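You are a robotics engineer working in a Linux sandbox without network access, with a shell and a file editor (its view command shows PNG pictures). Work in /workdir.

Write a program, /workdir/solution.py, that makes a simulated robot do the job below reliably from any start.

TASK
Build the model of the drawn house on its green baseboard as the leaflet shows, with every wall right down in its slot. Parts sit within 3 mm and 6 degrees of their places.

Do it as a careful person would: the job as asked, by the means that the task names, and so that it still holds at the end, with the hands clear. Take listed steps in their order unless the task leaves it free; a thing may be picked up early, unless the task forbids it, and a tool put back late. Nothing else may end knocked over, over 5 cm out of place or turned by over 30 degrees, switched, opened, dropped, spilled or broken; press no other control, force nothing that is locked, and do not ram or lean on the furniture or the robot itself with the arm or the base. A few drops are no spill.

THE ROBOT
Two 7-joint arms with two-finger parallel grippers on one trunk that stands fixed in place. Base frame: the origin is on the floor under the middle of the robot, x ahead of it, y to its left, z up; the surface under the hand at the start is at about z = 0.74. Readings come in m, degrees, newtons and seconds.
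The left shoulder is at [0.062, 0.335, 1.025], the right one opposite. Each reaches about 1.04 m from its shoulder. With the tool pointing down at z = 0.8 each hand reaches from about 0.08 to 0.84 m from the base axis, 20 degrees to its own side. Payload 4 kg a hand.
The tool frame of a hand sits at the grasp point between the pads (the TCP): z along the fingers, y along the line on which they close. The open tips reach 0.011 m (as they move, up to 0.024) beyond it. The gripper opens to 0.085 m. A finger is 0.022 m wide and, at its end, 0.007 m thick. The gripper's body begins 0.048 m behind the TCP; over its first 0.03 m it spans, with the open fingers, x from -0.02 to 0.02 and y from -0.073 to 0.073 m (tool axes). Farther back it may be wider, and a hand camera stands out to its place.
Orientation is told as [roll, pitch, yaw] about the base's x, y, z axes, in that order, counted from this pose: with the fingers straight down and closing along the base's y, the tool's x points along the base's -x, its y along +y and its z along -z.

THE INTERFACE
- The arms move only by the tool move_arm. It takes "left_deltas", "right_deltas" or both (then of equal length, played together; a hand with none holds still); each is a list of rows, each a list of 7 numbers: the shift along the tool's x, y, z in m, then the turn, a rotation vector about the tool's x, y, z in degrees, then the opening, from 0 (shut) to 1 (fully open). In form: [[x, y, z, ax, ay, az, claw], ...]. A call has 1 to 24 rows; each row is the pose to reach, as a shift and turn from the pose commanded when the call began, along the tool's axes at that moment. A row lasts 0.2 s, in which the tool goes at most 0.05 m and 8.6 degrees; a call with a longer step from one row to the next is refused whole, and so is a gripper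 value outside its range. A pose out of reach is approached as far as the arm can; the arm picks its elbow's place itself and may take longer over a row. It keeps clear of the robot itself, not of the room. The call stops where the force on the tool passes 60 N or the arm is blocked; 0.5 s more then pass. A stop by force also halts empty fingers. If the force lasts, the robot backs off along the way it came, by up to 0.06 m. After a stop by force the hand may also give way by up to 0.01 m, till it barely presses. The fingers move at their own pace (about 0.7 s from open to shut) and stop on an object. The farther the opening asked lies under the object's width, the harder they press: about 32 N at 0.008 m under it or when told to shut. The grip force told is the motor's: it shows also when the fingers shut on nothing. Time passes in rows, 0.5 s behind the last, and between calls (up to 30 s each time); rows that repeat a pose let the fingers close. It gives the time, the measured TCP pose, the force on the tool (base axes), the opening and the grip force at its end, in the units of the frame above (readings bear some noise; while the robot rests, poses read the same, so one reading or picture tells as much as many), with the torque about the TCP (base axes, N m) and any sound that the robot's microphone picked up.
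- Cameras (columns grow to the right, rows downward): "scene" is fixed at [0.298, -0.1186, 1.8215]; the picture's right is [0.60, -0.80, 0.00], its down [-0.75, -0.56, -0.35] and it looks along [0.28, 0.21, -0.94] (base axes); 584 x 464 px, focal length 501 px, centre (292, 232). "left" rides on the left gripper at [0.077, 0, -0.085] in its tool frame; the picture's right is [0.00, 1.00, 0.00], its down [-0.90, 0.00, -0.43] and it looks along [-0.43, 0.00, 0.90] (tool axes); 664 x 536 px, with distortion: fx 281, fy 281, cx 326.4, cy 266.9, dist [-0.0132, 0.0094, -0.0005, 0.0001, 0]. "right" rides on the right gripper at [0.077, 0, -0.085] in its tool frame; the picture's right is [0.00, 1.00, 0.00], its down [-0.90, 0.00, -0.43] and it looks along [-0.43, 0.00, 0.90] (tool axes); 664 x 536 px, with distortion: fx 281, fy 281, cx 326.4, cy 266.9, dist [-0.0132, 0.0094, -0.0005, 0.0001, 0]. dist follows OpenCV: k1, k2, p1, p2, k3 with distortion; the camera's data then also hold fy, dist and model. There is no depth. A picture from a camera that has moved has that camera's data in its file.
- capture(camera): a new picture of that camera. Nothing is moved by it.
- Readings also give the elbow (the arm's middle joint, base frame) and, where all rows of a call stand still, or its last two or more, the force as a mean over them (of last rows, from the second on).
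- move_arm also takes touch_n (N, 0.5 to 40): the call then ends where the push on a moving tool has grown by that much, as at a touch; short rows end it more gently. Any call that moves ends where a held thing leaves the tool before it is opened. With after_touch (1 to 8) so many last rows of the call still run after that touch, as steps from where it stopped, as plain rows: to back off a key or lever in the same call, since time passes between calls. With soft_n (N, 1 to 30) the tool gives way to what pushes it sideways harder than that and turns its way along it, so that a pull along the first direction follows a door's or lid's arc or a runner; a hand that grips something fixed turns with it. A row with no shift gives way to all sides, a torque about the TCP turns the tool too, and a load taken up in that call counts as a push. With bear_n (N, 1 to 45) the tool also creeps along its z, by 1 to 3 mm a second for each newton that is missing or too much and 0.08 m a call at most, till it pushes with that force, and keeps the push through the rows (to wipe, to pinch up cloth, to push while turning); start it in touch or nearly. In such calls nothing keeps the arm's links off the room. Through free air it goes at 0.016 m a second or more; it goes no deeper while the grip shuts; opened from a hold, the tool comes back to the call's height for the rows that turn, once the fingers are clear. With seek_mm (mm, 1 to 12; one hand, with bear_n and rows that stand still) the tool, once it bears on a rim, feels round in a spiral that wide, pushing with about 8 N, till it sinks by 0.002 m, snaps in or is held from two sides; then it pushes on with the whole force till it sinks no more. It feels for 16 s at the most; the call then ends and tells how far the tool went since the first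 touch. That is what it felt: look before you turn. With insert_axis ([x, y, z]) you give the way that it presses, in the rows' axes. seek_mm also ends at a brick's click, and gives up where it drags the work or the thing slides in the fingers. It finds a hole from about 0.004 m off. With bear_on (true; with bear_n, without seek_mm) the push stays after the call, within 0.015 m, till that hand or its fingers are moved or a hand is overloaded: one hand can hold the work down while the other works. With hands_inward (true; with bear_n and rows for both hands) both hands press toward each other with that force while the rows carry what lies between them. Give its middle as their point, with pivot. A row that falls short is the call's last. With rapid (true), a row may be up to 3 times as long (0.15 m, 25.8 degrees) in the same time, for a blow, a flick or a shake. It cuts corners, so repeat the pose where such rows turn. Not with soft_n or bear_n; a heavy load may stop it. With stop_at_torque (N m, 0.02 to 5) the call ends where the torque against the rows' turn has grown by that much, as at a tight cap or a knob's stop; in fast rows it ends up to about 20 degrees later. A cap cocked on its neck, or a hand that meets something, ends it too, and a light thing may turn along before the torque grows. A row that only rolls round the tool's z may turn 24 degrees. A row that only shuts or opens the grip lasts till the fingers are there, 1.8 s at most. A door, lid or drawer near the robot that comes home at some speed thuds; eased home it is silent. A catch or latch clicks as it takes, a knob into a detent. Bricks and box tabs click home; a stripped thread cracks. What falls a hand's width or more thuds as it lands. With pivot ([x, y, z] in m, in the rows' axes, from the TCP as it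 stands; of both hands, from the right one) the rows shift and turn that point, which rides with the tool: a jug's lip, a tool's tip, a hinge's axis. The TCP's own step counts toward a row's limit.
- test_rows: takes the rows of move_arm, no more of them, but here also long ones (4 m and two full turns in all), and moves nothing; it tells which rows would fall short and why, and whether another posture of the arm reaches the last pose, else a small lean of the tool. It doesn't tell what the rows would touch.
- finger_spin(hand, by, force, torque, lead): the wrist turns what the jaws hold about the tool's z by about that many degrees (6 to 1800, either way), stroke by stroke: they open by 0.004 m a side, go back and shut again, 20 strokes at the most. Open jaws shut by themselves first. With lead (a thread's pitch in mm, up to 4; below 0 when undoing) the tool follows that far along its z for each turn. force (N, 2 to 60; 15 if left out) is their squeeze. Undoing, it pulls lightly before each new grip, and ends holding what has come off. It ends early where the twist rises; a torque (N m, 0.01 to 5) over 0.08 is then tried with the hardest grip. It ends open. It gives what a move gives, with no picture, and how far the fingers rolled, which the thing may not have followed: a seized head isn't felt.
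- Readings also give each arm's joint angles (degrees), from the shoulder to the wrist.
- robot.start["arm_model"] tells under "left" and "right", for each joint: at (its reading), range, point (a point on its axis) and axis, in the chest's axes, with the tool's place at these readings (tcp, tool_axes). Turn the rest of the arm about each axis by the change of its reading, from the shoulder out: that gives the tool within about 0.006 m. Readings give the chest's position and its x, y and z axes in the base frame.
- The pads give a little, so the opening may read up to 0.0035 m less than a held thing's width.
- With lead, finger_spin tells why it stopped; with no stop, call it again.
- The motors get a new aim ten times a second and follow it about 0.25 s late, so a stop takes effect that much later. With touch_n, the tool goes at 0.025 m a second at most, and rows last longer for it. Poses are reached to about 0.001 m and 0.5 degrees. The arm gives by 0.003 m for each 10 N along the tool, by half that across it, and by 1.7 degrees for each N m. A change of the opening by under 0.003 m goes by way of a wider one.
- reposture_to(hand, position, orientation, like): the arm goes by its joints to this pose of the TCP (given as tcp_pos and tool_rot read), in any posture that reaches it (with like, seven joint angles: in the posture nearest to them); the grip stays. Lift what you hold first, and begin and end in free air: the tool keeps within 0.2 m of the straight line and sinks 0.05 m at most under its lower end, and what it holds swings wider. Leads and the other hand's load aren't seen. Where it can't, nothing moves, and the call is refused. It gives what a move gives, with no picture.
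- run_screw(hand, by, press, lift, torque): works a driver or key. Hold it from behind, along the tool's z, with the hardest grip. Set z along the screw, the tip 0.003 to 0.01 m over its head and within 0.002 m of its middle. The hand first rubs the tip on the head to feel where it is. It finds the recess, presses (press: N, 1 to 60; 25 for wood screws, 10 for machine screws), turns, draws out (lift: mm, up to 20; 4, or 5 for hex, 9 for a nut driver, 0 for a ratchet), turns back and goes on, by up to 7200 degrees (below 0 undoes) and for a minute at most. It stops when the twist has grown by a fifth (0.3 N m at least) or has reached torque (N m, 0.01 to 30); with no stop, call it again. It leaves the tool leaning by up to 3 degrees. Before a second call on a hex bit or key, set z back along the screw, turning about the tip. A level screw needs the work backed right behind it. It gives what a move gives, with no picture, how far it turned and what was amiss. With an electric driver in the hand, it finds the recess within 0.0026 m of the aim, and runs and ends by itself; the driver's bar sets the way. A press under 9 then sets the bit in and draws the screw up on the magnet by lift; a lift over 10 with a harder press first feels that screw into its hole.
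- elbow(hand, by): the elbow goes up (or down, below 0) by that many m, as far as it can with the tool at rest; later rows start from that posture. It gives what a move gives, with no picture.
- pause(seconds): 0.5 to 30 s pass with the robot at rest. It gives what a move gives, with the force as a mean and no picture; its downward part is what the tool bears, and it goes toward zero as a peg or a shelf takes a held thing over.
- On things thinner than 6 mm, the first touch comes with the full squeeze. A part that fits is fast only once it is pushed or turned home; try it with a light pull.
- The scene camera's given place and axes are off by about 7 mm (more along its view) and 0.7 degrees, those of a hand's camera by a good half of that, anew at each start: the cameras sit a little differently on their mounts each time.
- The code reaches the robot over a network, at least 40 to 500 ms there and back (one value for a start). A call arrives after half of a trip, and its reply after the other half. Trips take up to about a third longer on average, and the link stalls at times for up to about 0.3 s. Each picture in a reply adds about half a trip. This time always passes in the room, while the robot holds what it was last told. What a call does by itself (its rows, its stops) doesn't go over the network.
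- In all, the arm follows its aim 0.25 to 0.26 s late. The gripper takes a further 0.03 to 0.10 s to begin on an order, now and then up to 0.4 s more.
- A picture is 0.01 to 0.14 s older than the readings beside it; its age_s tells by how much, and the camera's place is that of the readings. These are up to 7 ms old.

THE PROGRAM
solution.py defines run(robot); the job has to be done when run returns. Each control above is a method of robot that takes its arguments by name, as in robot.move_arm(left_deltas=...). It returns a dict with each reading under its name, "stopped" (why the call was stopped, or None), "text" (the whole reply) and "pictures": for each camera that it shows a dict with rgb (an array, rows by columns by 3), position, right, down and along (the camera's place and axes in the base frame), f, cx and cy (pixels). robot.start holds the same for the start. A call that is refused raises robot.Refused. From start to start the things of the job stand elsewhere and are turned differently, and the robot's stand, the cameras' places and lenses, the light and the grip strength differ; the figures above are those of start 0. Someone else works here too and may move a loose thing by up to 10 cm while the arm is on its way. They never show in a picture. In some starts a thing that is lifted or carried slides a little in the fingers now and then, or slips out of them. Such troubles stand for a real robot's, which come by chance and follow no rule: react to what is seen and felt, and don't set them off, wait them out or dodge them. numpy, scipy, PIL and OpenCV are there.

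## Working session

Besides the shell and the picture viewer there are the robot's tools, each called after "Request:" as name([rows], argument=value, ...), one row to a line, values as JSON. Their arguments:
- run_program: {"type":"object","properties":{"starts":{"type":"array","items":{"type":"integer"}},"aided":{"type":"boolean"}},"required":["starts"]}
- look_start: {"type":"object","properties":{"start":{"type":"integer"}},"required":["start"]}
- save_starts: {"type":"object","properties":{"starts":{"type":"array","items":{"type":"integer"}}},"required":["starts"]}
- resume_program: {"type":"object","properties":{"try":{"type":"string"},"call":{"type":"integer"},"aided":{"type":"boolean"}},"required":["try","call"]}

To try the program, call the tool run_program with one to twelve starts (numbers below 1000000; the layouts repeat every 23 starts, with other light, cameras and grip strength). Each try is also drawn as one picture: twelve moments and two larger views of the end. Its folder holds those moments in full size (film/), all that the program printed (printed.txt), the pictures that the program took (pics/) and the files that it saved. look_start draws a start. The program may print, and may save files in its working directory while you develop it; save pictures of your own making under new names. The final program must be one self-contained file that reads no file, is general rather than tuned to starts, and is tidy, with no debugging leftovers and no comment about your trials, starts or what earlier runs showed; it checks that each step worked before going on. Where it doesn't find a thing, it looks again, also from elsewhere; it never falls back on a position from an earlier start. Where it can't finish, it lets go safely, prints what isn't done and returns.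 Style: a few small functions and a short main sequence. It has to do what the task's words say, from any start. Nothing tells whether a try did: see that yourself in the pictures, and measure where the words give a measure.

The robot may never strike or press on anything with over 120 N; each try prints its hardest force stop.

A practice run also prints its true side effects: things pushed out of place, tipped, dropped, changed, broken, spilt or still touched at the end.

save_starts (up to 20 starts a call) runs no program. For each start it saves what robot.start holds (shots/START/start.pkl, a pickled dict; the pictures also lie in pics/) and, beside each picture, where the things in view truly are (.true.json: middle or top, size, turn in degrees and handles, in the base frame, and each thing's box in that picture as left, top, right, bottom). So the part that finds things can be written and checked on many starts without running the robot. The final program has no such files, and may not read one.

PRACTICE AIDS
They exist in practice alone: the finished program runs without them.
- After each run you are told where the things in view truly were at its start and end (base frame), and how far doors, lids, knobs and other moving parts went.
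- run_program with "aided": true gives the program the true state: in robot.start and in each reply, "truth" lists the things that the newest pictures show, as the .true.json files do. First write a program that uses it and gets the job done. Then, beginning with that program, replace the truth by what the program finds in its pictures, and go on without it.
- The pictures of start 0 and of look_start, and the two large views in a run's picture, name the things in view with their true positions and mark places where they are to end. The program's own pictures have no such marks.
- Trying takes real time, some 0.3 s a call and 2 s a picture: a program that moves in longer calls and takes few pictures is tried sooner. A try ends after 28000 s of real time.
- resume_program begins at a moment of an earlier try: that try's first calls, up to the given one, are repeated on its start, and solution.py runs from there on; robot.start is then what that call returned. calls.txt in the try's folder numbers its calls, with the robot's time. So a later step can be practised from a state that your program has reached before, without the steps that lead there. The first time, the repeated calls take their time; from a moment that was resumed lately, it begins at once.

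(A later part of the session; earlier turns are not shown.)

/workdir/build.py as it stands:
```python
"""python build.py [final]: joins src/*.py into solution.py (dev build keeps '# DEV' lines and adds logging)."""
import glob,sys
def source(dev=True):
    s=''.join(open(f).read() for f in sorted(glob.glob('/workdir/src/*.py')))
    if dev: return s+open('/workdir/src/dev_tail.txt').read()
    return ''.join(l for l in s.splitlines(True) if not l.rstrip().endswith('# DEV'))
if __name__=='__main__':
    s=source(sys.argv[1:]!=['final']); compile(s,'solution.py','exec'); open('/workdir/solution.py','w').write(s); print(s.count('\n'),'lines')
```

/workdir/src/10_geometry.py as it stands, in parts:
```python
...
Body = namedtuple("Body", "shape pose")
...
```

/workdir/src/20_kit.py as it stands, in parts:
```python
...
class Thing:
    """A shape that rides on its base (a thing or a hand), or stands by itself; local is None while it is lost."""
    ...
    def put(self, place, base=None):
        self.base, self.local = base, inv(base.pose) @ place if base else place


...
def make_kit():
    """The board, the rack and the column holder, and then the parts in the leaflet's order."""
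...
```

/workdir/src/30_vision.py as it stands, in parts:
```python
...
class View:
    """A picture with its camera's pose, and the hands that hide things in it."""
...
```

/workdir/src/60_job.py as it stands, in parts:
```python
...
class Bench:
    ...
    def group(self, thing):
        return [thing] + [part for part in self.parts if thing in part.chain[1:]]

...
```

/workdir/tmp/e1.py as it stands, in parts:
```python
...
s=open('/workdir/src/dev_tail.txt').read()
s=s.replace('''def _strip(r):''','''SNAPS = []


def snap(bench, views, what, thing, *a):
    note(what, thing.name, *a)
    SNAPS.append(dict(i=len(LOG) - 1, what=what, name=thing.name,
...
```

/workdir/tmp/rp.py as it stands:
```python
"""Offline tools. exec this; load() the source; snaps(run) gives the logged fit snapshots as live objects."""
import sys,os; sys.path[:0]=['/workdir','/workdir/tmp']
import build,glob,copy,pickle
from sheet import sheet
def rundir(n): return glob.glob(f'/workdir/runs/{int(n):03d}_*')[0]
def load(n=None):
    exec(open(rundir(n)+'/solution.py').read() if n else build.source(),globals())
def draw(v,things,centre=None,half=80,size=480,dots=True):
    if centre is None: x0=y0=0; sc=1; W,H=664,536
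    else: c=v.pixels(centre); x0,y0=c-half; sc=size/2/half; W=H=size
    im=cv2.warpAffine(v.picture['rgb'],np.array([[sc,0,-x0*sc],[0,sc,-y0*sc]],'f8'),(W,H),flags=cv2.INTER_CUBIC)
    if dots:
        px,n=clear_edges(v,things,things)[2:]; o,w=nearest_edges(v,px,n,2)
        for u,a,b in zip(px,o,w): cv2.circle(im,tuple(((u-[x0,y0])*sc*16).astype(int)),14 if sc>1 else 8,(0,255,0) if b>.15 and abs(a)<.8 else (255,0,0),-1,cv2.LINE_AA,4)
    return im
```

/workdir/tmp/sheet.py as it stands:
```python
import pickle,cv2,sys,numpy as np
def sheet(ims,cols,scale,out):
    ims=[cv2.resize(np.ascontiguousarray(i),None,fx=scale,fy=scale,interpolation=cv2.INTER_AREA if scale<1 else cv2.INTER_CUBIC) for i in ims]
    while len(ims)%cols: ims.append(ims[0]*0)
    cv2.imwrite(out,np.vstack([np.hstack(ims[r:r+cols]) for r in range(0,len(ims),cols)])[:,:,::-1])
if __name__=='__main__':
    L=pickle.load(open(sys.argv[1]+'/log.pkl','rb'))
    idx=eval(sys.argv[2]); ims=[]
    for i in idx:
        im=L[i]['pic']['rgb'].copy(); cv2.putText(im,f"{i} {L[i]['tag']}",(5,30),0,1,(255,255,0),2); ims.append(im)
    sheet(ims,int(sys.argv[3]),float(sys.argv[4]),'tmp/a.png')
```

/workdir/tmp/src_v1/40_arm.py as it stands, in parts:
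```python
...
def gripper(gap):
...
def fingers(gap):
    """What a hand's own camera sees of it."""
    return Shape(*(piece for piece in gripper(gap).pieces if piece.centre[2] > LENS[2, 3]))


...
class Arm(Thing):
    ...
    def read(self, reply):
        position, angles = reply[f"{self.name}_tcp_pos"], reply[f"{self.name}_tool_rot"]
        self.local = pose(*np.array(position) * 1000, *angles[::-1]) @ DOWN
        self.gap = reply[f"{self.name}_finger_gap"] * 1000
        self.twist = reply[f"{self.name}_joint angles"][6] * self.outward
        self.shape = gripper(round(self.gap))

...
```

Request:
run_program(starts=[3,4,0])

```text
start 3: the program ran to its end; ended at 158 s after 57 calls; force stops 0; side effects: none; picture: runs/011_start3/film.png
truly, at the start (base frame, m): model baseboard middle [0.604, 0.045, 0.749], turned -96.0 degrees; arched door wall middle [0.61, 0.287, 0.777], turned -78.0 degrees; arched window wall middle [0.463, 0.257, 0.777], turned -78.0 degrees; tall glazed wall middle [0.512, 0.267, 0.777], turned -78.0 degrees; short plain wall middle [0.708, 0.307, 0.777], turned -78.0 degrees; long plain wall middle [0.536, 0.396, 0.777], turned -78.0 degrees; wing end wall middle [0.561, 0.277, 0.777], turned -78.0 degrees; wing back wall middle [0.585, 0.406, 0.777], turned -78.0 degrees; wing window wall middle [0.438, 0.376, 0.777], turned -78.0 degrees; short upper wall middle [0.683, 0.427, 0.774], turned -78.0 degrees; long upper wall middle [0.634, 0.417, 0.774], turned -78.0 degrees; low glazed wall middle [0.659, 0.297, 0.774], turned -78.0 degrees; long boarded wall middle [0.487, 0.386, 0.774], turned -78.0 degrees; porch column middle [0.471, 0.099, 0.777], turned -89.0 degrees; porch column middle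 [0.472, 0.049, 0.777], turned -89.0 degrees; model staircase middle [0.431, -0.053, 0.766], turned 26.0 degrees
truly, at the end (base frame, m): model baseboard middle [0.604, 0.045, 0.749], turned -96.0 degrees; arched door wall middle [0.61, 0.287, 0.777], turned -78.0 degrees; arched window wall middle [0.463, 0.257, 0.777], turned -78.0 degrees; tall glazed wall middle [0.512, 0.267, 0.777], turned -78.0 degrees; short plain wall middle [0.708, 0.307, 0.777], turned -78.0 degrees; long plain wall middle [0.536, 0.396, 0.777], turned -78.0 degrees; wing end wall middle [0.561, 0.277, 0.777], turned -78.0 degrees; wing back wall middle [0.585, 0.406, 0.777], turned -78.0 degrees; wing window wall middle [0.438, 0.376, 0.777], turned -78.0 degrees; short upper wall middle [0.683, 0.427, 0.774], turned -78.0 degrees; long upper wall middle [0.634, 0.417, 0.774], turned -78.0 degrees; low glazed wall middle [0.659, 0.297, 0.774], turned -78.0 degrees; long boarded wall middle [0.487, 0.386, 0.774], turned -78.0 degrees; porch column middle [0.471, 0.099, 0.777], turned -89.0 degrees; porch column middle [0.472, 0.049, 0.777], turned -89.0 degrees; model staircase middle [0.622, -0.018, 0.776], turned -96.0 degrees
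the staircase met something on its way down
   carry_out(bench, part, choose_move(bench, part))
    ~~~~~~~~~^^^^^^^^^^^^^^^^^^^^^^^^^^^^^^^^^^^^^^^
  File "solution.py", line 1017, in carry_out
    lower(bench, move.arm, part, goal)
    ~~~~~^^^^^^^^^^^^^^^^^^^^^^^^^^^^^
  File "solution.py", line 992, in lower
    raise Mishap(f"the {part.name} met something on its way down")
<run_path>.Mishap: the staircase met something on its way down

calls 58 pics 23 cpu 38

start 4: the program ran to its end; ended at 1212 s after 670 calls; force stops 0; side effects: none; picture: runs/011_start4/film.png
truly, at the start (base frame, m): model baseboard middle [0.618, -0.059, 0.749], turned -77.0 degrees; arched door wall middle [0.578, 0.182, 0.777], turned -97.0 degrees; arched window wall middle [0.429, 0.2, 0.777], turned -97.0 degrees; tall glazed wall middle [0.478, 0.194, 0.777], turned -97.0 degrees; short plain wall middle [0.677, 0.17, 0.777], turned -97.0 degrees; long plain wall middle [0.543, 0.309, 0.777], turned -97.0 degrees; wing end wall middle [0.528, 0.188, 0.777], turned -97.0 degrees; wing back wall middle [0.593, 0.303, 0.777], turned -97.0 degrees; wing window wall middle [0.444, 0.322, 0.777], turned -97.0 degrees; short upper wall middle [0.692, 0.291, 0.774], turned -97.0 degrees; long upper wall middle [0.642, 0.297, 0.774], turned -97.0 degrees; low glazed wall middle [0.627, 0.176, 0.774], turned -97.0 degrees; long boarded wall middle [0.493, 0.315, 0.774], turned -97.0 degrees; porch column middle [0.454, 0.054, 0.777], turned -94.0 degrees; porch column middle [0.45, 0.005, 0.777], turned -94.0 degrees; model staircase middle [0.457, -0.113, 0.766], turned 52.0 degrees
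truly, at the end (base frame, m): model baseboard middle [0.617, -0.059, 0.749], turned -77.0 degrees; arched window wall middle [0.609, -0.095, 0.782], turned -78.0 degrees; short plain wall middle [0.644, -0.067, 0.781], turned 13.0 degrees; wing end wall middle [0.627, 0.052, 0.781], turned 13.0 degrees; wing back wall middle [0.663, 0.003, 0.782], turned 103.0 degrees; wing window wall middle [0.618, -0.007, 0.781], turned 103.0 degrees; short upper wall middle [0.649, -0.067, 0.845], turned -167.0 degrees; long upper wall middle [0.699, -0.105, 0.845], turned 103.0 degrees; long boarded wall middle [0.621, -0.123, 0.845], turned 103.0 degrees; porch column middle [0.586, -0.173, 0.781], turned -122.0 degrees; porch column middle [0.567, -0.09, 0.781], turned -100.0 degrees; porch deck middle [0.638, -0.118, 0.827], turned -77.0 degrees; wing canopy middle [0.629, 0.001, 0.824], turned -77.0 degrees; wing upper storey middle [0.639, -0.003, 0.844], turned -76.0 degrees; skylight roof middle [0.639, -0.003, 0.87], turned 104.0 degrees; water tank roof middle [0.66, -0.113, 0.883], turned -77.0 degrees
calls 671 pics 284 cpu 118

start 0: the program ran to its end; ended at 225 s after 135 calls; force stops 0; side effects: hm glazed is still touched; picture: runs/011_start0/film.png
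truly, at the start (base frame, m): model baseboard middle [0.678, 0.118, 0.749], turned -91.0 degrees; arched door wall middle [0.687, 0.322, 0.777], turned -91.0 degrees; arched window wall middle [0.537, 0.324, 0.777], turned -91.0 degrees; tall glazed wall middle [0.587, 0.323, 0.777], turned -91.0 degrees; short plain wall middle [0.787, 0.321, 0.777], turned -91.0 degrees; long plain wall middle [0.639, 0.445, 0.777], turned -91.0 degrees; wing end wall middle [0.637, 0.323, 0.777], turned -91.0 degrees; wing back wall middle [0.689, 0.444, 0.777], turned -91.0 degrees; wing window wall middle [0.539, 0.446, 0.777], turned -91.0 degrees; short upper wall middle [0.789, 0.443, 0.774], turned -91.0 degrees; long upper wall middle [0.739, 0.444, 0.774], turned -91.0 degrees; low glazed wall middle [0.737, 0.322, 0.774], turned -91.0 degrees; long boarded wall middle [0.589, 0.445, 0.774], turned -91.0 degrees; porch column middle [0.477, 0.216, 0.777], turned -97.0 degrees; porch column middle [0.471, 0.166, 0.777], turned -97.0 degrees; model staircase middle [0.514, 0.015, 0.766], turned 157.0 degrees
truly, at the end (base frame, m): model baseboard middle [0.678, 0.118, 0.749], turned -91.0 degrees; arched door wall middle [0.687, 0.322, 0.777], turned -91.0 degrees; arched window wall middle [0.537, 0.324, 0.777], turned -91.0 degrees; tall glazed wall middle [0.701, 0.01, 0.8], turned -3.0 degrees; short plain wall middle [0.787, 0.321, 0.777], turned -91.0 degrees; long plain wall middle [0.639, 0.445, 0.777], turned -91.0 degrees; wing end wall middle [0.637, 0.323, 0.777], turned -91.0 degrees; wing back wall middle [0.689, 0.444, 0.777], turned -91.0 degrees; wing window wall middle [0.539, 0.446, 0.777], turned -91.0 degrees; short upper wall middle [0.789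, 0.443, 0.774], turned -91.0 degrees; long upper wall middle [0.739, 0.444, 0.774], turned -91.0 degrees; low glazed wall middle [0.737, 0.322, 0.774], turned -91.0 degrees; long boarded wall middle [0.589, 0.445, 0.774], turned -91.0 degrees; porch column middle [0.477, 0.216, 0.777], turned -97.0 degrees; porch column middle [0.471, 0.166, 0.777], turned -97.0 degrees; model staircase middle [0.7, 0.056, 0.776], turned -91.0 degrees
the tall glazed wall does not go in
ine 1033, in install
    carry_out(bench, part, choose_move(bench, part))
    ~~~~~~~~~^^^^^^^^^^^^^^^^^^^^^^^^^^^^^^^^^^^^^^^
  File "solution.py", line 1017, in carry_out
    lower(bench, move.arm, part, goal)
    ~~~~~^^^^^^^^^^^^^^^^^^^^^^^^^^^^^
  File "solution.py", line 1004, in lower
    raise Mishap(f"the {part.name} does not go in")
<run_path>.Mishap: the tall glazed wall does not go in

calls 136 pics 64 cpu 48
```

```bash
cd /workdir; ls -la --time-style=full-iso runs/*/notes.txt
```

```text
-rw-r--r-- 1 agent agent   586 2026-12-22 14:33:12.238250525 +0000 runs/009_start3/notes.txt
-rw-r--r-- 1 agent agent  4615 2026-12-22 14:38:31.650054575 +0000 runs/010_start3/notes.txt
-rw-r--r-- 1 agent agent  6921 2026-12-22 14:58:30.533513288 +0000 runs/011_start0/notes.txt
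-rw-r--r-- 1 agent agent  2488 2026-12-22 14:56:20.975577652 +0000 runs/011_start3/notes.txt
-rw-r--r-- 1 agent agent 30975 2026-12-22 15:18:16.677076587 +0000 runs/011_start4/notes.txt
```

View /workdir/runs/011_start4/film.png

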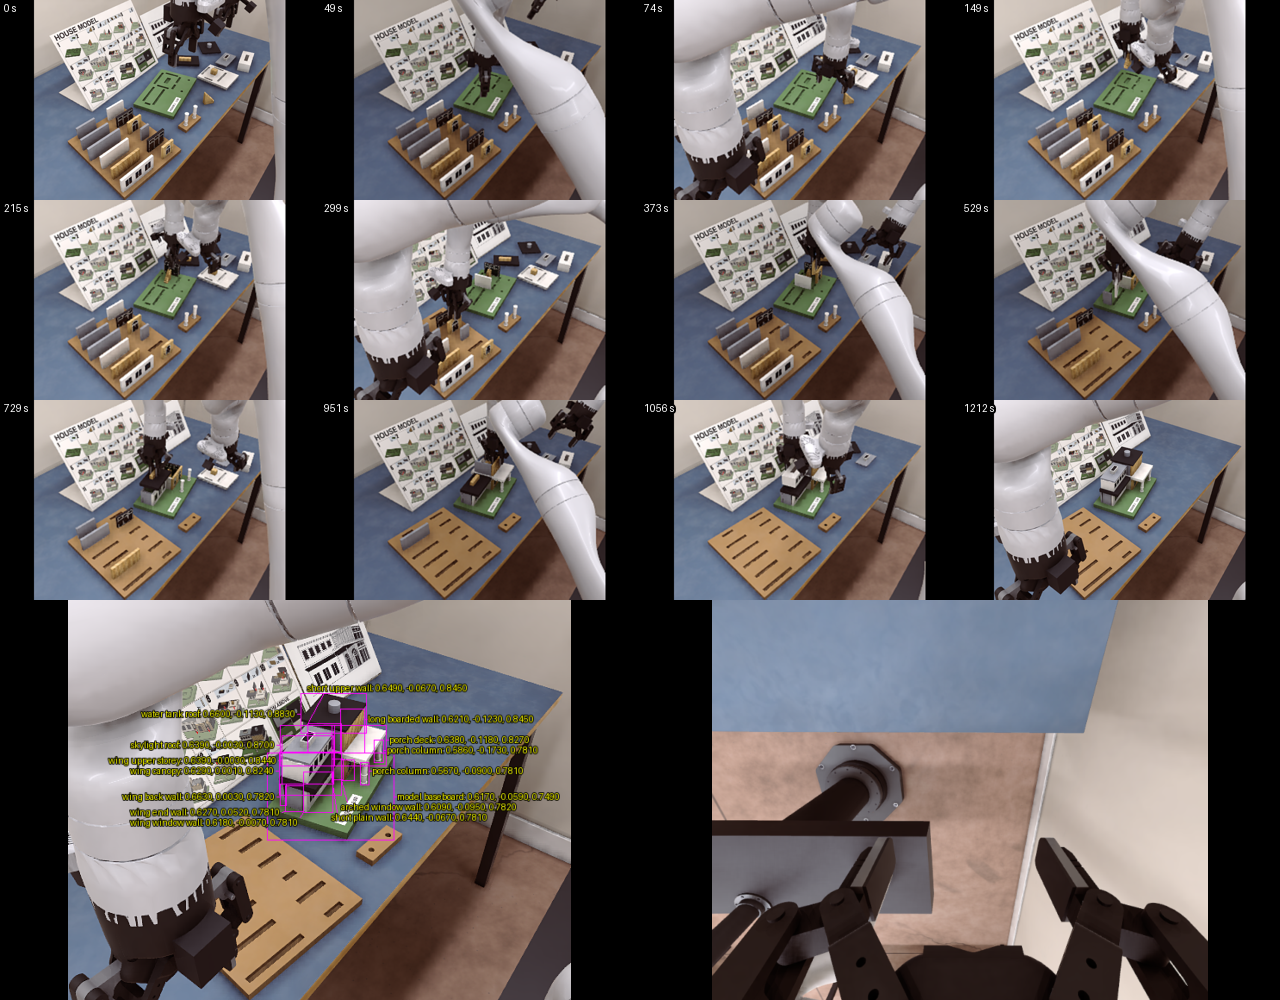

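```bash
cd /workdir; tail -n +13 runs/011_start3/notes.txt | head -12 | cut -c1-200; echo; tail -n +2 runs/011_start0/notes.txt | grep -v recognise | head -60 | cut -c1-200
```

```text
  44 plan staircase left w 16 final True cost 0.19 lean 0.00 [621.51 -19.45 750.96 -0.14 0.10 -95.77]
  47 relocate staircase 0.80 [431.56 -52.96 740.00 -0.00 0.00 26.50]
  49 at grip [-0.47 -0.22 -1.08 -0.10 0.00 -0.20]
  50 gap 16.30
  55 relocate baseboard 0.95 [604.25 44.97 739.87 -0.07 0.11 -95.79]
  55 measure staircase 0.88 [2.53 0.05 75.09 0.08 -4.20 0.07] slip [2.67 -0.02 -5.60 0.17 -4.14 -0.10] gap 16.30
  57    >> 158.20 stopped in row 11 (left hand): the held thing left the tool; the commanded pose is now the measured one [0.50 0.50 0.00]
  57 MISHAP the staircase met something on its way down
  57 Traceback (most recent call last):
  File "solution.py", line 1121, in run
    _run(Logged(robot))
    ~~~~^^^^^^^^^^^^^^^

  20 calibrate left [-0.25 -1.09 -0.15 0.22 -0.08 -0.21] [678.10 118.18 739.58 -0.08 0.05 -90.97] [0.94 0.84 0.98 0.97 0.88]
  31 calibrate right [-0.83 -0.09 -5.24 0.19 -0.12 0.25] [678.29 118.06 739.59 -0.08 0.06 -90.86] [0.99 0.87 0.99 0.98 0.93]
  44 plan staircase left w 16 final True cost 0.44 lean 7.48 [701.38 55.71 750.56 -0.08 0.06 -90.86]
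  46 relocate staircase 0.86 [514.91 14.32 739.97 -0.02 -0.00 156.87]
  48 at grip [-1.33 0.37 0.39 -0.03 0.09 -0.22]
  49 gap 16.00
  54 relocate baseboard 0.94 [678.21 117.90 739.46 -0.03 0.06 -90.92]
  54 measure staircase 0.73 [-2.13 0.78 79.89 0.13 -0.57 0.06] slip [-0.08 0.09 -0.39 0.09 -0.48 -0.21] gap 16.00
  58 relocate baseboard 0.93 [678.22 117.89 739.35 -0.01 0.02 -90.94]
  58 measure staircase 0.73 [1.12 0.07 17.00 -0.10 -0.58 0.25] slip [0.08 0.07 -0.15 0.06 -0.39 0.20] gap 16.00
  61 relocate baseboard 0.93 [678.19 118.02 739.37 0.02 0.00 -90.92]
  61 measure staircase 0.74 [-0.14 1.07 10.17 0.09 -0.12 -0.06] slip [-0.16 0.20 0.19 0.15 -0.25 0.25] gap 16.00
  64 relocate baseboard 0.92 [678.22 118.04 739.24 0.05 -0.01 -90.92]
  64 measure staircase 0.75 [-0.18 -0.35 10.87 0.09 0.36 0.01] slip [0.16 -0.07 -0.25 -0.03 0.50 0.05] gap 16.00
  65 down [-0.30 -0.73 -0.35 -0.07 0.35 -0.03]
  70 relocate baseboard 0.91 [678.37 118.19 739.20 0.05 -0.02 -90.93]
  70 relocate staircase 0.85 [61.75 23.88 10.09 0.05 -0.27 0.32]
  70 placed staircase [-0.25 -0.12 -0.91 0.05 -0.27 0.32]
  70 plan tall glazed wall left w 8 final True cost 1.07 lean 7.52 [700.57 7.81 750.19 0.02 -0.05 -0.93]
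  73 relocate wall rack 0.86 [663.67 382.94 739.29 0.07 -0.11 -90.66]
  73 relocate tall glazed wall 0.79 [60.87 -74.82 6.87 -0.12 -0.02 0.08]
  75 at grip [0.50 -0.63 -0.05 -0.22 -0.04 0.22]
  76 gap 7.90
  81 relocate baseboard 0.91 [678.34 117.74 739.24 0.12 -0.02 -90.95]
  81 measure tall glazed wall 0.61 [-0.15 0.28 81.80 -0.05 -1.07 -0.10] slip [0.21 0.11 0.45 0.21 -0.48 0.23] gap 7.90
  85 relocate baseboard 0.89 [678.20 117.74 739.26 0.17 -0.06 -91.00]
  85 measure tall glazed wall 0.66 [0.14 -0.59 16.57 -0.22 -0.11 0.33] slip [-0.05 -0.35 -0.12 0.01 -0.22 0.39] gap 7.90
  88 relocate baseboard 0.89 [678.09 117.97 739.23 0.22 -0.08 -90.99]
  88 measure tall glazed wall 0.59 [-1.22 -0.85 7.19 -0.30 0.82 0.40] slip [-0.92 -0.68 -4.29 -0.37 1.00 0.45] gap 7.90
  91 relocate baseboard 0.87 [678.20 117.77 739.26 0.25 -0.12 -90.98]
  91 measure tall glazed wall 0.64 [0.70 0.21 14.71 -0.17 -0.51 0.28] slip [-0.04 -0.11 3.67 0.02 -0.38 0.33] gap 7.90
  94 relocate baseboard 0.87 [678.38 117.98 739.22 0.27 -0.11 -91.01]
  94 measure tall glazed wall 0.54 [0.20 -0.39 8.21 0.12 0.10 0.36] slip [-0.06 -0.19 0.17 -0.12 0.22 0.08] gap 7.90
  96    >> 191.20 stopped in row 12 (left hand): touch [-0.70 -1.20 1.10]
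  96 down [-0.14 -0.75 5.59 0.14 0.27 -0.06]
  99 relocate baseboard 0.89 [678.37 117.99 739.24 0.30 -0.12 -90.99]
  99 measure tall glazed wall 0.64 [0.78 -0.15 15.73 -0.07 -0.11 0.00] slip [0.06 -0.16 -0.08 -0.16 -0.18 0.17] gap 7.90
 102 relocate baseboard 0.88 [678.29 117.88 739.26 0.29 -0.12 -90.98]
 102 measure tall glazed wall 0.61 [-0.17 -0.68 7.33 -0.17 0.63 0.39] slip [-0.61 -0.20 -4.21 -0.10 0.72 0.37] gap 7.90
 105 relocate baseboard 0.87 [678.31 117.95 739.26 0.30 -0.14 -90.99]
 105 measure tall glazed wall 0.66 [1.30 0.65 14.42 0.08 -0.98 -0.03] slip [0.57 0.06 4.41 0.10 -0.62 -0.10] gap 7.90
 108 relocate baseboard 0.87 [678.42 117.99 739.27 0.31 -0.14 -91.00]
 108 measure tall glazed wall 0.59 [-0.64 -0.73 6.76 0.31 -0.37 0.12] slip [-0.15 0.00 -2.71 0.17 -0.36 0.16] gap 7.90
 110    >> 203.10 stopped in row 12 (left hand): touch [-0.10 -0.10 -0.30]
 110 down [0.54 0.46 4.31 0.06 0.17 0.13]
 113 relocate baseboard 0.89 [678.36 117.93 739.26 0.30 -0.16 -91.00]
 113 measure tall glazed wall 0.64 [0.80 -0.35 15.60 0.24 -0.14 0.32] slip [0.19 0.08 1.06 0.20 -0.15 0.19] gap 7.90
 116 relocate baseboard 0.87 [678.16 118.07 739.18 0.32 -0.15 -90.96]
 116 measure tall glazed wall 0.63 [-0.17 0.69 13.10 -0.04 0.38 -0.49] slip [0.17 0.14 2.21 0.08 0.35 -0.23] gap 7.90
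 119 relocate baseboard 0.87 [678.26 118.09 739.16 0.31 -0.13 -90.98]
 119 measure tall glazed wall 0.56 [-0.11 0.34 10.98 0.29 0.04 -0.12] slip [-0.06 0.05 0.26 0.04 0.15 -0.14] gap 7.90
 120    >> 211.90 stopped in row 10 (left hand): touch [-0.80 0.50 1.00]
 120 down [-0.40 0.82 8.10 -0.04 0.04 -0.13]
 123 relocate baseboard 0.89 [678.39 118.09 739.20 0.31 -0.15 -91.00]
 123 measure tall glazed wall 0.67 [-0.36 -0.05 19.44 0.04 -0.52 -0.22] slip [0.06 0.30 0.97 0.14 -0.33 -0.13] gap 7.90
 126 relocate baseboard 0.88 [678.34 118.00 739.27 0.31 -0.13 -90.99]
 126 measure tall glazed wall 0.61 [0.03 -0.66 6.62 0.03 -0.13 0.06] slip [-0.10 -0.38 -4.35 -0.12 -0.37 0.27] gap 7.90
 129 relocate baseboard 0.86 [678.29 118.01 739.23 0.32 -0.15 -90.99]
 129 measure tall glazed wall 0.63 [0.52 0.45 13.25 0.05 0.41 -0.06] slip [0.08 0.19 3.34 0.07 0.55 -0.11] gap 7.90
 132 relocate baseboard 0.89 [678.36 118.08 739.23 0.33 -0.14 -91.00]
```

```bash
cd /workdir && cat >> tmp/rp.py <<'E'
_C={}
def rd(r):
    if r not in _C:
        d='/workdir/runs/%03d_start%d'%r; L=pickle.load(open(d+'/log.pkl','rb')); S=pickle.load(open(d+'/snaps.pkl','rb'))
        caps=[i for i,l in enumerate(L) if l[0]=='capture']; fs=sorted(glob.glob(d+'/pics/*.png'),key=lambda f:int(os.path.basename(f).split('_')[0]))
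        _C[r]=L,S,dict(zip(caps,fs[len(fs)-len(caps):]))
    return _C[r]
def pic(r,i):
    L,S,files=rd(r); p=dict(next(iter(L[i][2]['pictures'].values()))); p['rgb']=cv2.imread(files[i])[:,:,::-1].copy(); p['call']=i; return p
def live(r,s):
    """views, things, thing for a snapshot"""
    st,pa=make_kit(); N={t.name:t for t in st+pa}
    views=[View(pic(r,i),p,[Body(fingers(hs[0][0]),hs[0][1]),Body(gripper(hs[1][0]),hs[1][1])]) for i,p,hs in s['views']]
    for n in('left','right'): N[n]=Thing(n,None,None,views[0].hands[0].pose if rd(r)[0][s['views'][0][0]][1]['camera']==n else views[0].hands[1].pose)
    for n,(p,b) in s['things'].items(): N[n].put(p)
    for n,(p,b) in s['things'].items():
        if b: N[n].put(p,N[b])
    return views,[N[n] for n in s['things']],N[s['name']]
def snapat(r,i,name=None): return [s for s in rd(r)[1] if s['i']==i and name in(None,s['name'])][-1]
def show(items,half=60,cols=4,both=True,scale=1,gain=1):
    ims=[]
    for r,i,*name in items:
        views,things,t=live(r,snapat(r,i,*name))
        for v in views:
            for dots in ((0,1) if both else (1,)):
                im=draw(v,things,t.middle if half else None,half,dots=dots)
                if gain!=1: im=np.uint8(255*(im/255)**(1/gain))
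                cv2.putText(im,f'{r[1]}:{i}',(5,25),0,.8,(255,255,0),2); ims.append(im)
    sheet(ims,cols,scale,'/workdir/tmp/a.png')
E
cat > tmp/sh.py <<'E'
exec(open('/workdir/tmp/rp.py').read()); load(); exec(sys.argv[1])
E
python tmp/sh.py "show([((11,3),55),((11,0),85),((11,0),88)],75,gain=1.5)"
```

```text
Traceback (most recent call last):
  File "/workdir/tmp/sh.py", line 1, in <module>
    exec(open('/workdir/tmp/rp.py').read()); load(); exec(sys.argv[1])
                                                     ~~~~^^^^^^^^^^^^^
  File "<string>", line 1, in <module>
  File "<string>", line 41, in show
  File "<string>", line 13, in draw
ValueError: not enough values to unpack (expected 2, got 1)
```

View /workdir/tmp/a.png

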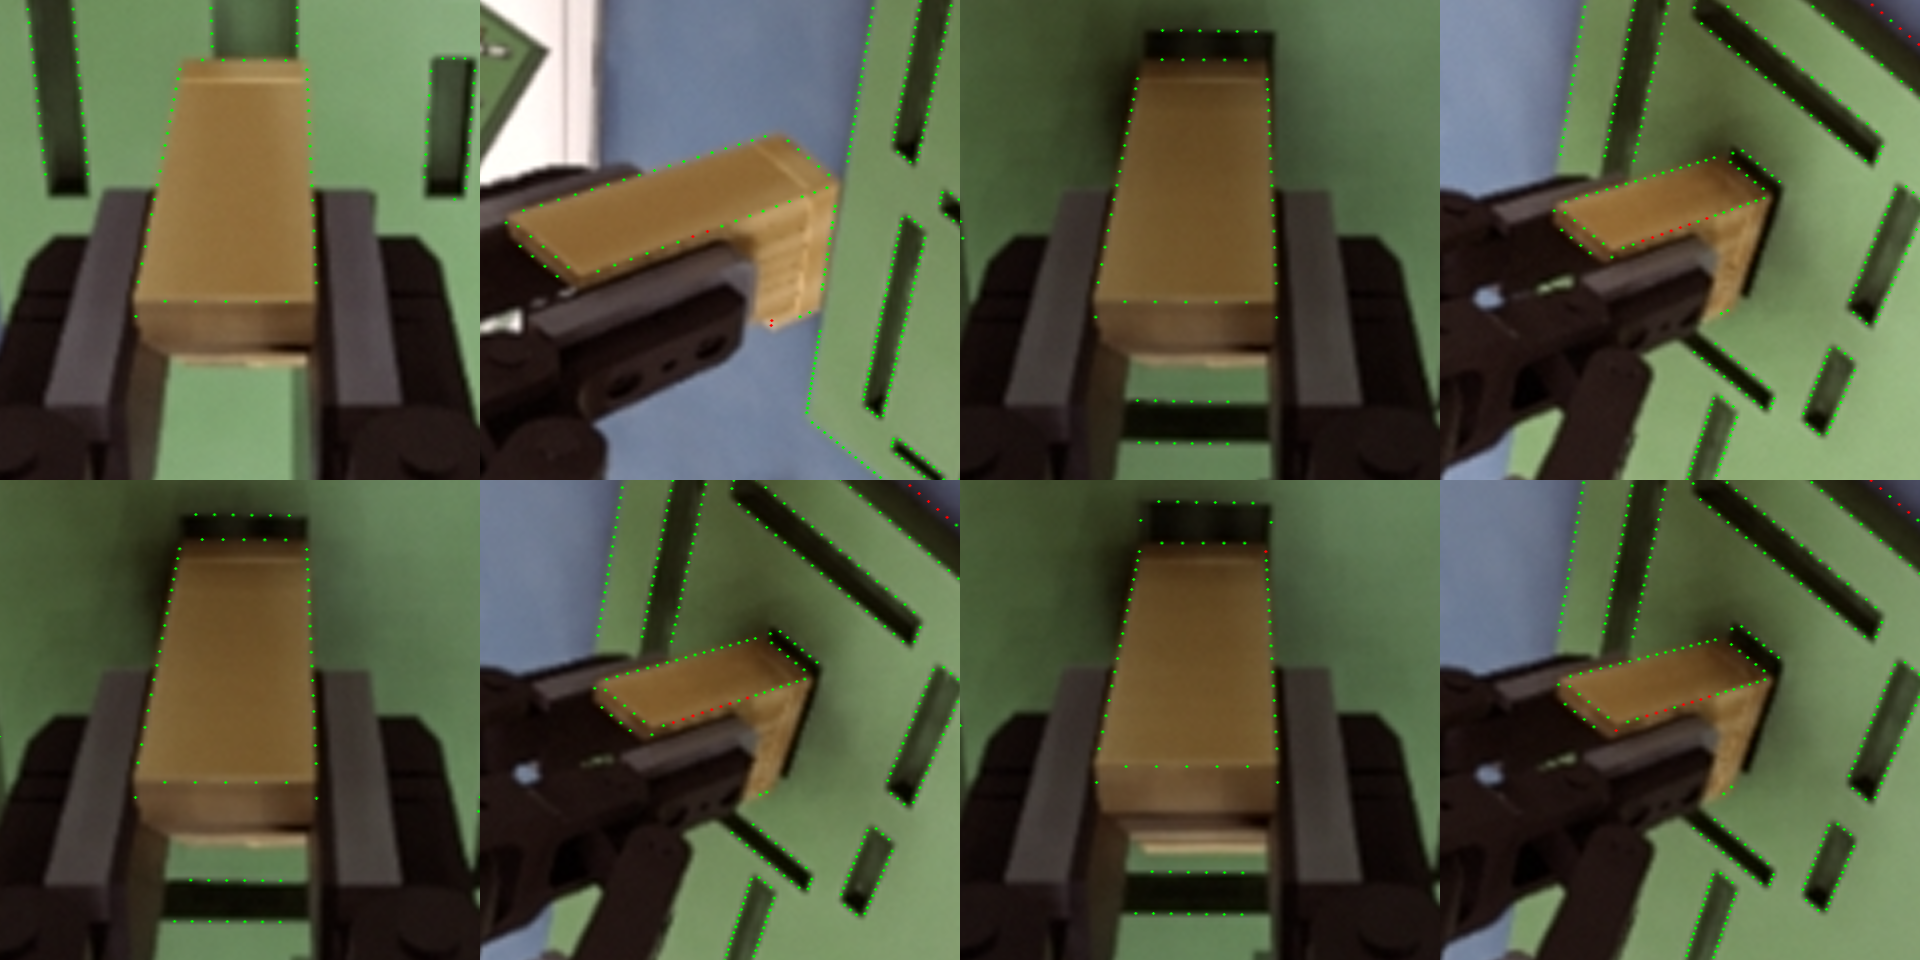

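```bash
cd /workdir && sed -i 's/things,things)\[2:\]/things,things)[1:]/' tmp/rp.py && python tmp/sh.py "show([((11,3),55),((11,0),85),((11,0),88)],75,gain=1.5,scale=.85)" && echo ok
```

```text
ok
```

View /workdir/tmp/a.png

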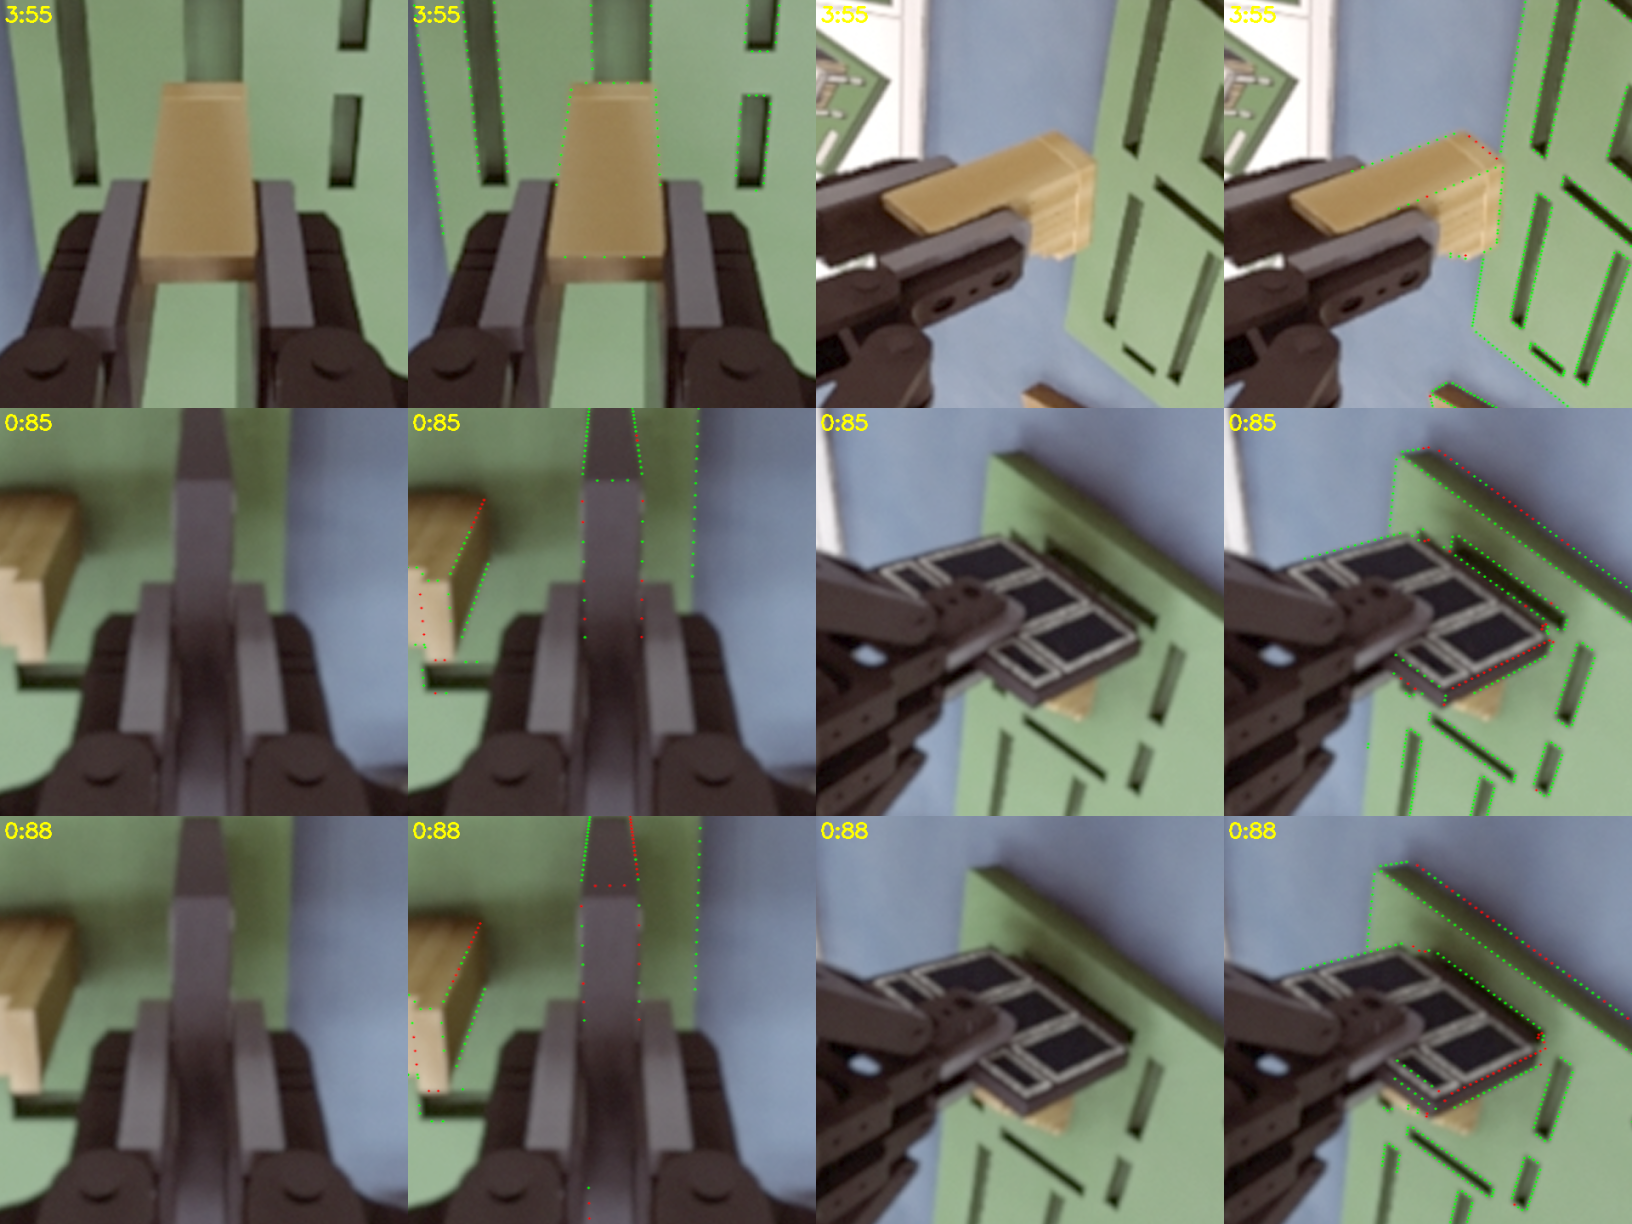

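```bash
cd /workdir && cat > tmp/sum.py <<'E'
import sys,re,glob
for d in sorted(glob.glob('/workdir/runs/'+sys.argv[1])):
    print('==',d.split('/')[-1]); line=''
    for l in open(d+'/notes.txt'):
        w=l.split()
        if len(w)<2: continue
        br=[[float(x) for x in b.split()] if re.match(r'^[-\d. ]+$',b) else b for b in re.findall(r'\[([^\[\]]*)\]',l)]
        sh=re.search(r' (\d\.\d\d) \[',l); sh=sh and sh.group(1)[1:]
        if w[1]=='plan':
            if line: print(line)
            m=re.search(r'plan (.*) (left|right) w (\S+) final (\S+) cost (\S+) lean (\S+)',l)
            line=f"{w[0]} {''.join(x[0] for x in m[1].split())} {m[2][0].upper()}{m[3]}/{float(m[6]):.0f}{'' if m[4]=='True' else ' VIA'}:"
        elif w[1]=='relocate' and 'baseboard' in l: b=sh
        elif w[1]=='relocate': line+=f' r{sh}'
        elif w[1]=='measure': line+=f' m{sh}'+(f'({br[1][0]:.1f},{br[1][2]:.1f},{br[1][4]:.1f}°)' if max(abs(br[1][0]),abs(br[1][2]),abs(br[1][4]))>1.2 else '')
        elif w[1]=='down': line+=f' D({br[0][0]:.1f},{br[0][1]:.1f},{br[0][2]:.1f})'
        elif w[1]=='placed': line+=f' b{b} P({br[0][0]:.1f},{br[0][1]:.1f},{br[0][2]:.1f},{max(map(abs,br[0][3:])):.1f}°)'
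        elif w[1]=='MISHAP': line+=' !!'+w[0]+' '+' '.join(w[2:])+'!!'
        elif w[1]=='>>' and not re.search(r'hand\): touch \[',l): line+=' <'+w[0]+' '+' '.join(w[3:])[:90]+'>'
        elif w[1] in('seek','END'): line+=' '+' '.join(w[1:])
    print(line)
E
python tmp/sum.py 011_start4
```

```text
== 011_start4
43 s R16/0: r.84 m.78(-0.8,-2.2,-0.4°) m.83 m.84 D(-0.2,-0.1,-0.4) r.93 b.95 P(-0.4,0.0,-1.0,0.1°)
66 tgw R8/0: r.92 r.85 m.84 m.79 m.67(1.6,-4.8,0.6°) m.66(-1.7,4.5,-0.1°) m.63 D(0.4,-0.1,0.7) r.70 b.94 P(-0.0,-0.2,-0.1,0.9°)
98 spw L8/7: r.93 r.93 m.93 m.92 m.93 m.93 m.94 D(0.7,0.3,0.3) r.95 b.94 P(0.3,0.2,0.2,0.2°)
129 adw R8/8: r.96 r.87 m.86 m.85 m.85 m.86 m.87 D(0.2,0.0,0.1) r.87 b.94 P(0.4,-0.2,-0.2,0.2°)
160 aww L8/0: r.94 r.87 m.89 m.84 m.83 D(0.2,0.1,0.3) r.91 b.92 P(0.1,0.2,-0.0,0.2°)
185 lpw L8/22: r.97 r.96 m.81 m.92 m.89 m.92 m.91 D(-0.2,0.0,-0.2) r.97 b.94 P(0.1,0.1,0.1,0.1°)
216 wew L8/0: r.95 r.91 m.87 m.88 m.89 m.87 m.89 D(-0.4,-0.1,1.6) m.88(-0.3,-1.2,0.3°) m.87 m.88 m.88 D(-0.0,0.1,1.0) r.96 b.94 P(-0.1,-0.0,0.1,0.1°)
260 www L8/0: r.95 r.95 m.91 m.91 m.91 m.93 m.94 D(-0.0,-0.2,-0.2) r.97 b.94 P(0.2,-0.3,-0.1,0.3°)
291 wbw L8/0: r.98 r.95 m.87 m.88 m.90 m.93 m.93 D(-0.7,-0.1,-0.2) r.97 b.95 P(0.1,-0.3,-0.3,0.1°)
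322 lc R15/0: r.90 r.84 m.71(-0.7,-2.3,-0.5°) m.78 m.69 D(0.9,0.0,-0.9) r.91 b.92 P(0.3,0.2,-0.3,0.1°)
346 rc R15/0: r.92 r.82 m.76(0.2,-2.0,-1.9°) m.75(-0.9,0.8,1.3°) m.68 m.73 m.69 D(0.3,0.3,-1.1) r.90 b.89 P(0.1,0.2,-0.3,0.2°)
381 wd R14/0: r.74 m.77(-2.5,-0.7,0.6°) m.78 m.77 D(-0.0,0.2,0.1) r.89 b.70 P(0.1,-6.3,0.3,0.5°)
408 pd R24/0: r.98 m.90 m.88 m.87 m.86 m.87 D(1.1,0.6,0.1) r.96 b.85 P(0.2,0.0,-0.1,0.2°)
438 lgw R8/15: r.91 r.69 m.79 m.77 m.81 m.81 D(-1.0,0.5,0.1) r.70 b.86 P(-0.2,0.2,-0.1,0.4°)
465 suw L8/8: r.99 r.91 m.90 m.86 m.82 m.80 m.86 D(-0.7,0.1,0.4) r.91 b.84 P(-0.0,0.2,0.1,0.5°)
496 lbw L8/8: r.98 r.94 m.91 m.90 m.91 m.90 m.89 D(-0.6,-0.8,0.4) r.95 b.86 P(-0.2,-0.3,0.1,0.5°)
527 luw L8/23: r.98 r.94 m.82(1.3,0.3,0.0°) m.91 m.85 m.87 m.88 D(-0.6,-0.4,0.6) r.91 b.84 P(-0.6,-0.1,0.1,0.6°)
562 ws R52/0: r.94 m.80 m.84 m.83 D(-0.3,-0.3,17.1) m.85 m.84 m.88(1.6,-0.3,-0.1°) m.88 D(-0.7,1.3,0.6) r.97 b.78 P(-1.0,0.6,0.3,0.9°)
604 wr R16/0: r.95 m.90(-1.9,-1.9,0.3°) m.92 m.88 m.87 m.87 D(0.0,0.0,-0.0) r.87 b.59 P(-0.2,-0.3,-0.3,0.8°)
638 mr R24/0: r.70 m.70 m.74(0.6,-1.4,-0.6°) m.77 m.82 m.76 D(-0.4,0.4,0.4) r.86 b.57 P(0.1,-0.1,0.4,1.4°)
```

```bash
cd /workdir && python - <<'E'
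import pickle
L=pickle.load(open('runs/011_start3/log.pkl','rb'))
for i in range(49,58):
    n,k,r=L[i]
    if n!='capture':
        s='left' if 'left_deltas' in k else 'right'
        print(i,s,len(k[s+'_deltas']),r['t'],r['left_tcp_pos'],r['left_finger_gap'],r['left_finger_force'],r['left_ft_force'],r['stopped'])
print(L[57][2]['text']); print(L[57][2].keys())
L=pickle.load(open('runs/011_start4/log.pkl','rb'))
print({l for n,k,r in L for l in r['text'].split('\n') if 'sound' in l or 'heard' in l})
E
grep -E "at grip|gap 1[456]" runs/011_start4/notes.txt | head -30 | cut -c1-170
```

```text
49 left 8 140.7 [0.4382, -0.0494, 0.7891] 0.0303 0.1 [-0.2, 0.0, 0.2] None
50 left 3 142.4 [0.4382, -0.0497, 0.7897] 0.0163 24.5 [0.3, -0.7, -0.3] None
51 left 3 143.8 [0.4387, -0.0496, 0.8023] 0.0163 24.9 [-0.2, -0.4, 0.7] None
52 left 21 148.9 [0.6209, -0.0275, 0.8789] 0.0163 24.6 [-0.6, 0.5, 0.6] None
53 right 12 152.8 [0.6209, -0.0268, 0.8797] 0.0163 24.6 [-0.3, -0.1, 0.5] None
56 left 1 155.2 [0.6202, -0.0289, 0.8714] 0.0163 24.8 [-0.6, 0.1, -0.9] None
57 left 11 158.2 [0.6202, -0.0276, 0.8272] 0.0 19.1 [0.5, 0.5, 0.0] stopped in row 11 (left hand): the held thing left the tool; the commanded pose is now the measured one
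t: 158.2
left_tcp_pos: [0.6202, -0.0276, 0.8272]
left_tool_rot: [0.5, -4.3, 84.5]
left_ft_force: [0.5, 0.5, 0.0]
left_torque: [-0.02, 0.0, -0.02]
left_finger_gap: 0.0
left_finger_force: 19.1
left_joint angles: [22.1, 68.5, -44.2, 41.1, 43.9, 84.0, 45.3]
left_elbow: [0.4218, 0.1911, 1.1832]
right_tcp_pos: [0.4327, -0.1254, 0.9128]
right_tool_rot: [-22.0, -7.1, 122.0]
right_ft_force: [-0.1, 0.4, -0.5]
right_torque: [-0.02, -0.01, 0.0]
right_finger_gap: 0.0851
right_finger_force: 0.0
right_joint angles: [13.1, 14.9, -9.3, 123.6, -21.3, 22.5, -62.7]
right_elbow: [0.1666, -0.3119, 1.4313]
left joints allow a turn about the tool's z of: [130.0, -240.0]
chest position: [0.0002, 0.0001, 1.025]
chest axes: [[1.0, 0.0, 0.0], [0.0, 1.0, 0.0], [0.0, 0.0, 1.0]]
stopped in row 11 (left hand): the held thing left the tool; the commanded pose is now the measured one
dict_keys(['stopped', 'text', 't', 'left_tcp_pos', 'left_tool_rot', 'left_ft_force', 'left_torque', 'left_finger_gap', 'left_finger_force', 'left_joint angles', 'left_elbow', 'right_tcp_pos', 'right_tool_rot', 'right_ft_force', 'right_torque', 'right_finger_gap', 'right_finger_force', 'right_joint angles', 'right_elbow', "left joints allow a turn about the tool's z of", 'chest position', 'chest axes', 'stopped in row 11 (left hand)', 'pictures'])
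set()
  47 at grip [0.66 0.35 -0.60 -0.08 0.10 -0.03]
  48 gap 16.20
  53 measure staircase 0.78 [-1.85 1.14 79.90 -0.25 -0.27 0.34] slip [-0.83 -0.12 -2.23 0.00 -0.36 0.08] gap 16.20
  57 measure staircase 0.83 [0.01 0.79 17.46 0.29 -0.00 0.05] slip [-0.26 0.12 -0.08 0.13 0.15 0.22] gap 16.20
  60 measure staircase 0.84 [0.18 0.18 10.74 0.32 0.10 0.03] slip [-0.10 0.09 -0.10 0.02 0.11 -0.00] gap 16.20
  72 at grip [0.70 -0.60 0.16 -0.16 -0.10 0.04]
 103 at grip [-0.44 -0.91 1.07 -0.03 0.11 -0.15]
 134 at grip [0.26 0.17 1.13 0.09 -0.08 -0.08]
 165 at grip [-0.63 -0.09 -0.12 -0.02 0.03 0.24]
 190 at grip [-0.13 -0.27 0.28 -0.08 0.07 -0.13]
 221 at grip [0.11 -0.45 -0.81 -0.00 -0.06 -0.04]
 264 at grip [0.74 -0.66 -0.27 -0.20 0.07 0.11]
 296 at grip [0.03 0.43 -0.36 -0.01 -0.32 0.03]
 327 at grip [0.12 -0.47 -0.15 -0.03 0.07 0.41]
 328 gap 14.30
 333 measure left column 0.71 [0.32 1.26 80.69 -0.60 -0.48 0.10] slip [-0.73 0.56 -2.26 -0.84 -0.48 0.01] gap 14.30
 337 measure left column 0.78 [0.39 -0.62 16.70 -0.01 0.21 0.07] slip [-0.14 -0.13 0.13 0.06 0.11 0.01] gap 14.30
 340 measure left column 0.69 [-0.16 -0.16 10.26 -0.08 0.14 0.08] slip [0.00 -0.06 -0.15 -0.09 -0.09 0.00] gap 14.30
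 351 at grip [0.37 0.34 0.40 0.04 0.00 0.36]
 352 gap 14.40
 357 measure right column 0.76 [1.22 0.28 81.87 -1.51 -2.08 0.23] slip [0.22 -0.08 -2.01 -1.31 -1.94 0.01] gap 14.40
 361 measure right column 0.75 [-0.82 -0.63 17.51 0.89 1.44 -0.16] slip [-0.86 0.68 0.82 1.03 1.27 -0.00] gap 14.40
 364 measure right column 0.68 [0.34 0.71 11.71 0.38 -0.04 -0.13] slip [-0.04 0.06 -0.07 0.02 -0.11 0.01] gap 14.40
 367 measure right column 0.73 [0.21 -1.03 9.61 -0.13 -0.01 0.41] slip [0.36 -0.28 0.21 -0.02 -0.14 0.01] gap 14.40
 370 measure right column 0.69 [-0.43 0.33 9.62 -0.03 -0.07 -0.11] slip [-0.24 0.26 -0.24 0.10 -0.05 0.00] gap 14.40
 385 at grip [0.48 0.09 0.92 0.11 -0.11 0.08]
 386 gap 14.00
 391 measure wing deck 0.77 [-2.15 -1.50 29.17 0.01 0.72 0.02] slip [-2.47 0.05 -0.68 0.00 0.55 -0.31] gap 14.00
 395 measure wing deck 0.78 [0.62 0.42 13.97 0.43 0.01 0.02] slip [0.01 0.06 -0.02 0.02 -0.01 0.02] gap 14.00
 398 measure wing deck 0.77 [-0.30 -0.09 9.59 -0.18 0.11 -0.01] slip [0.13 0.05 -0.08 0.01 -0.20 -0.02] gap 14.00
```

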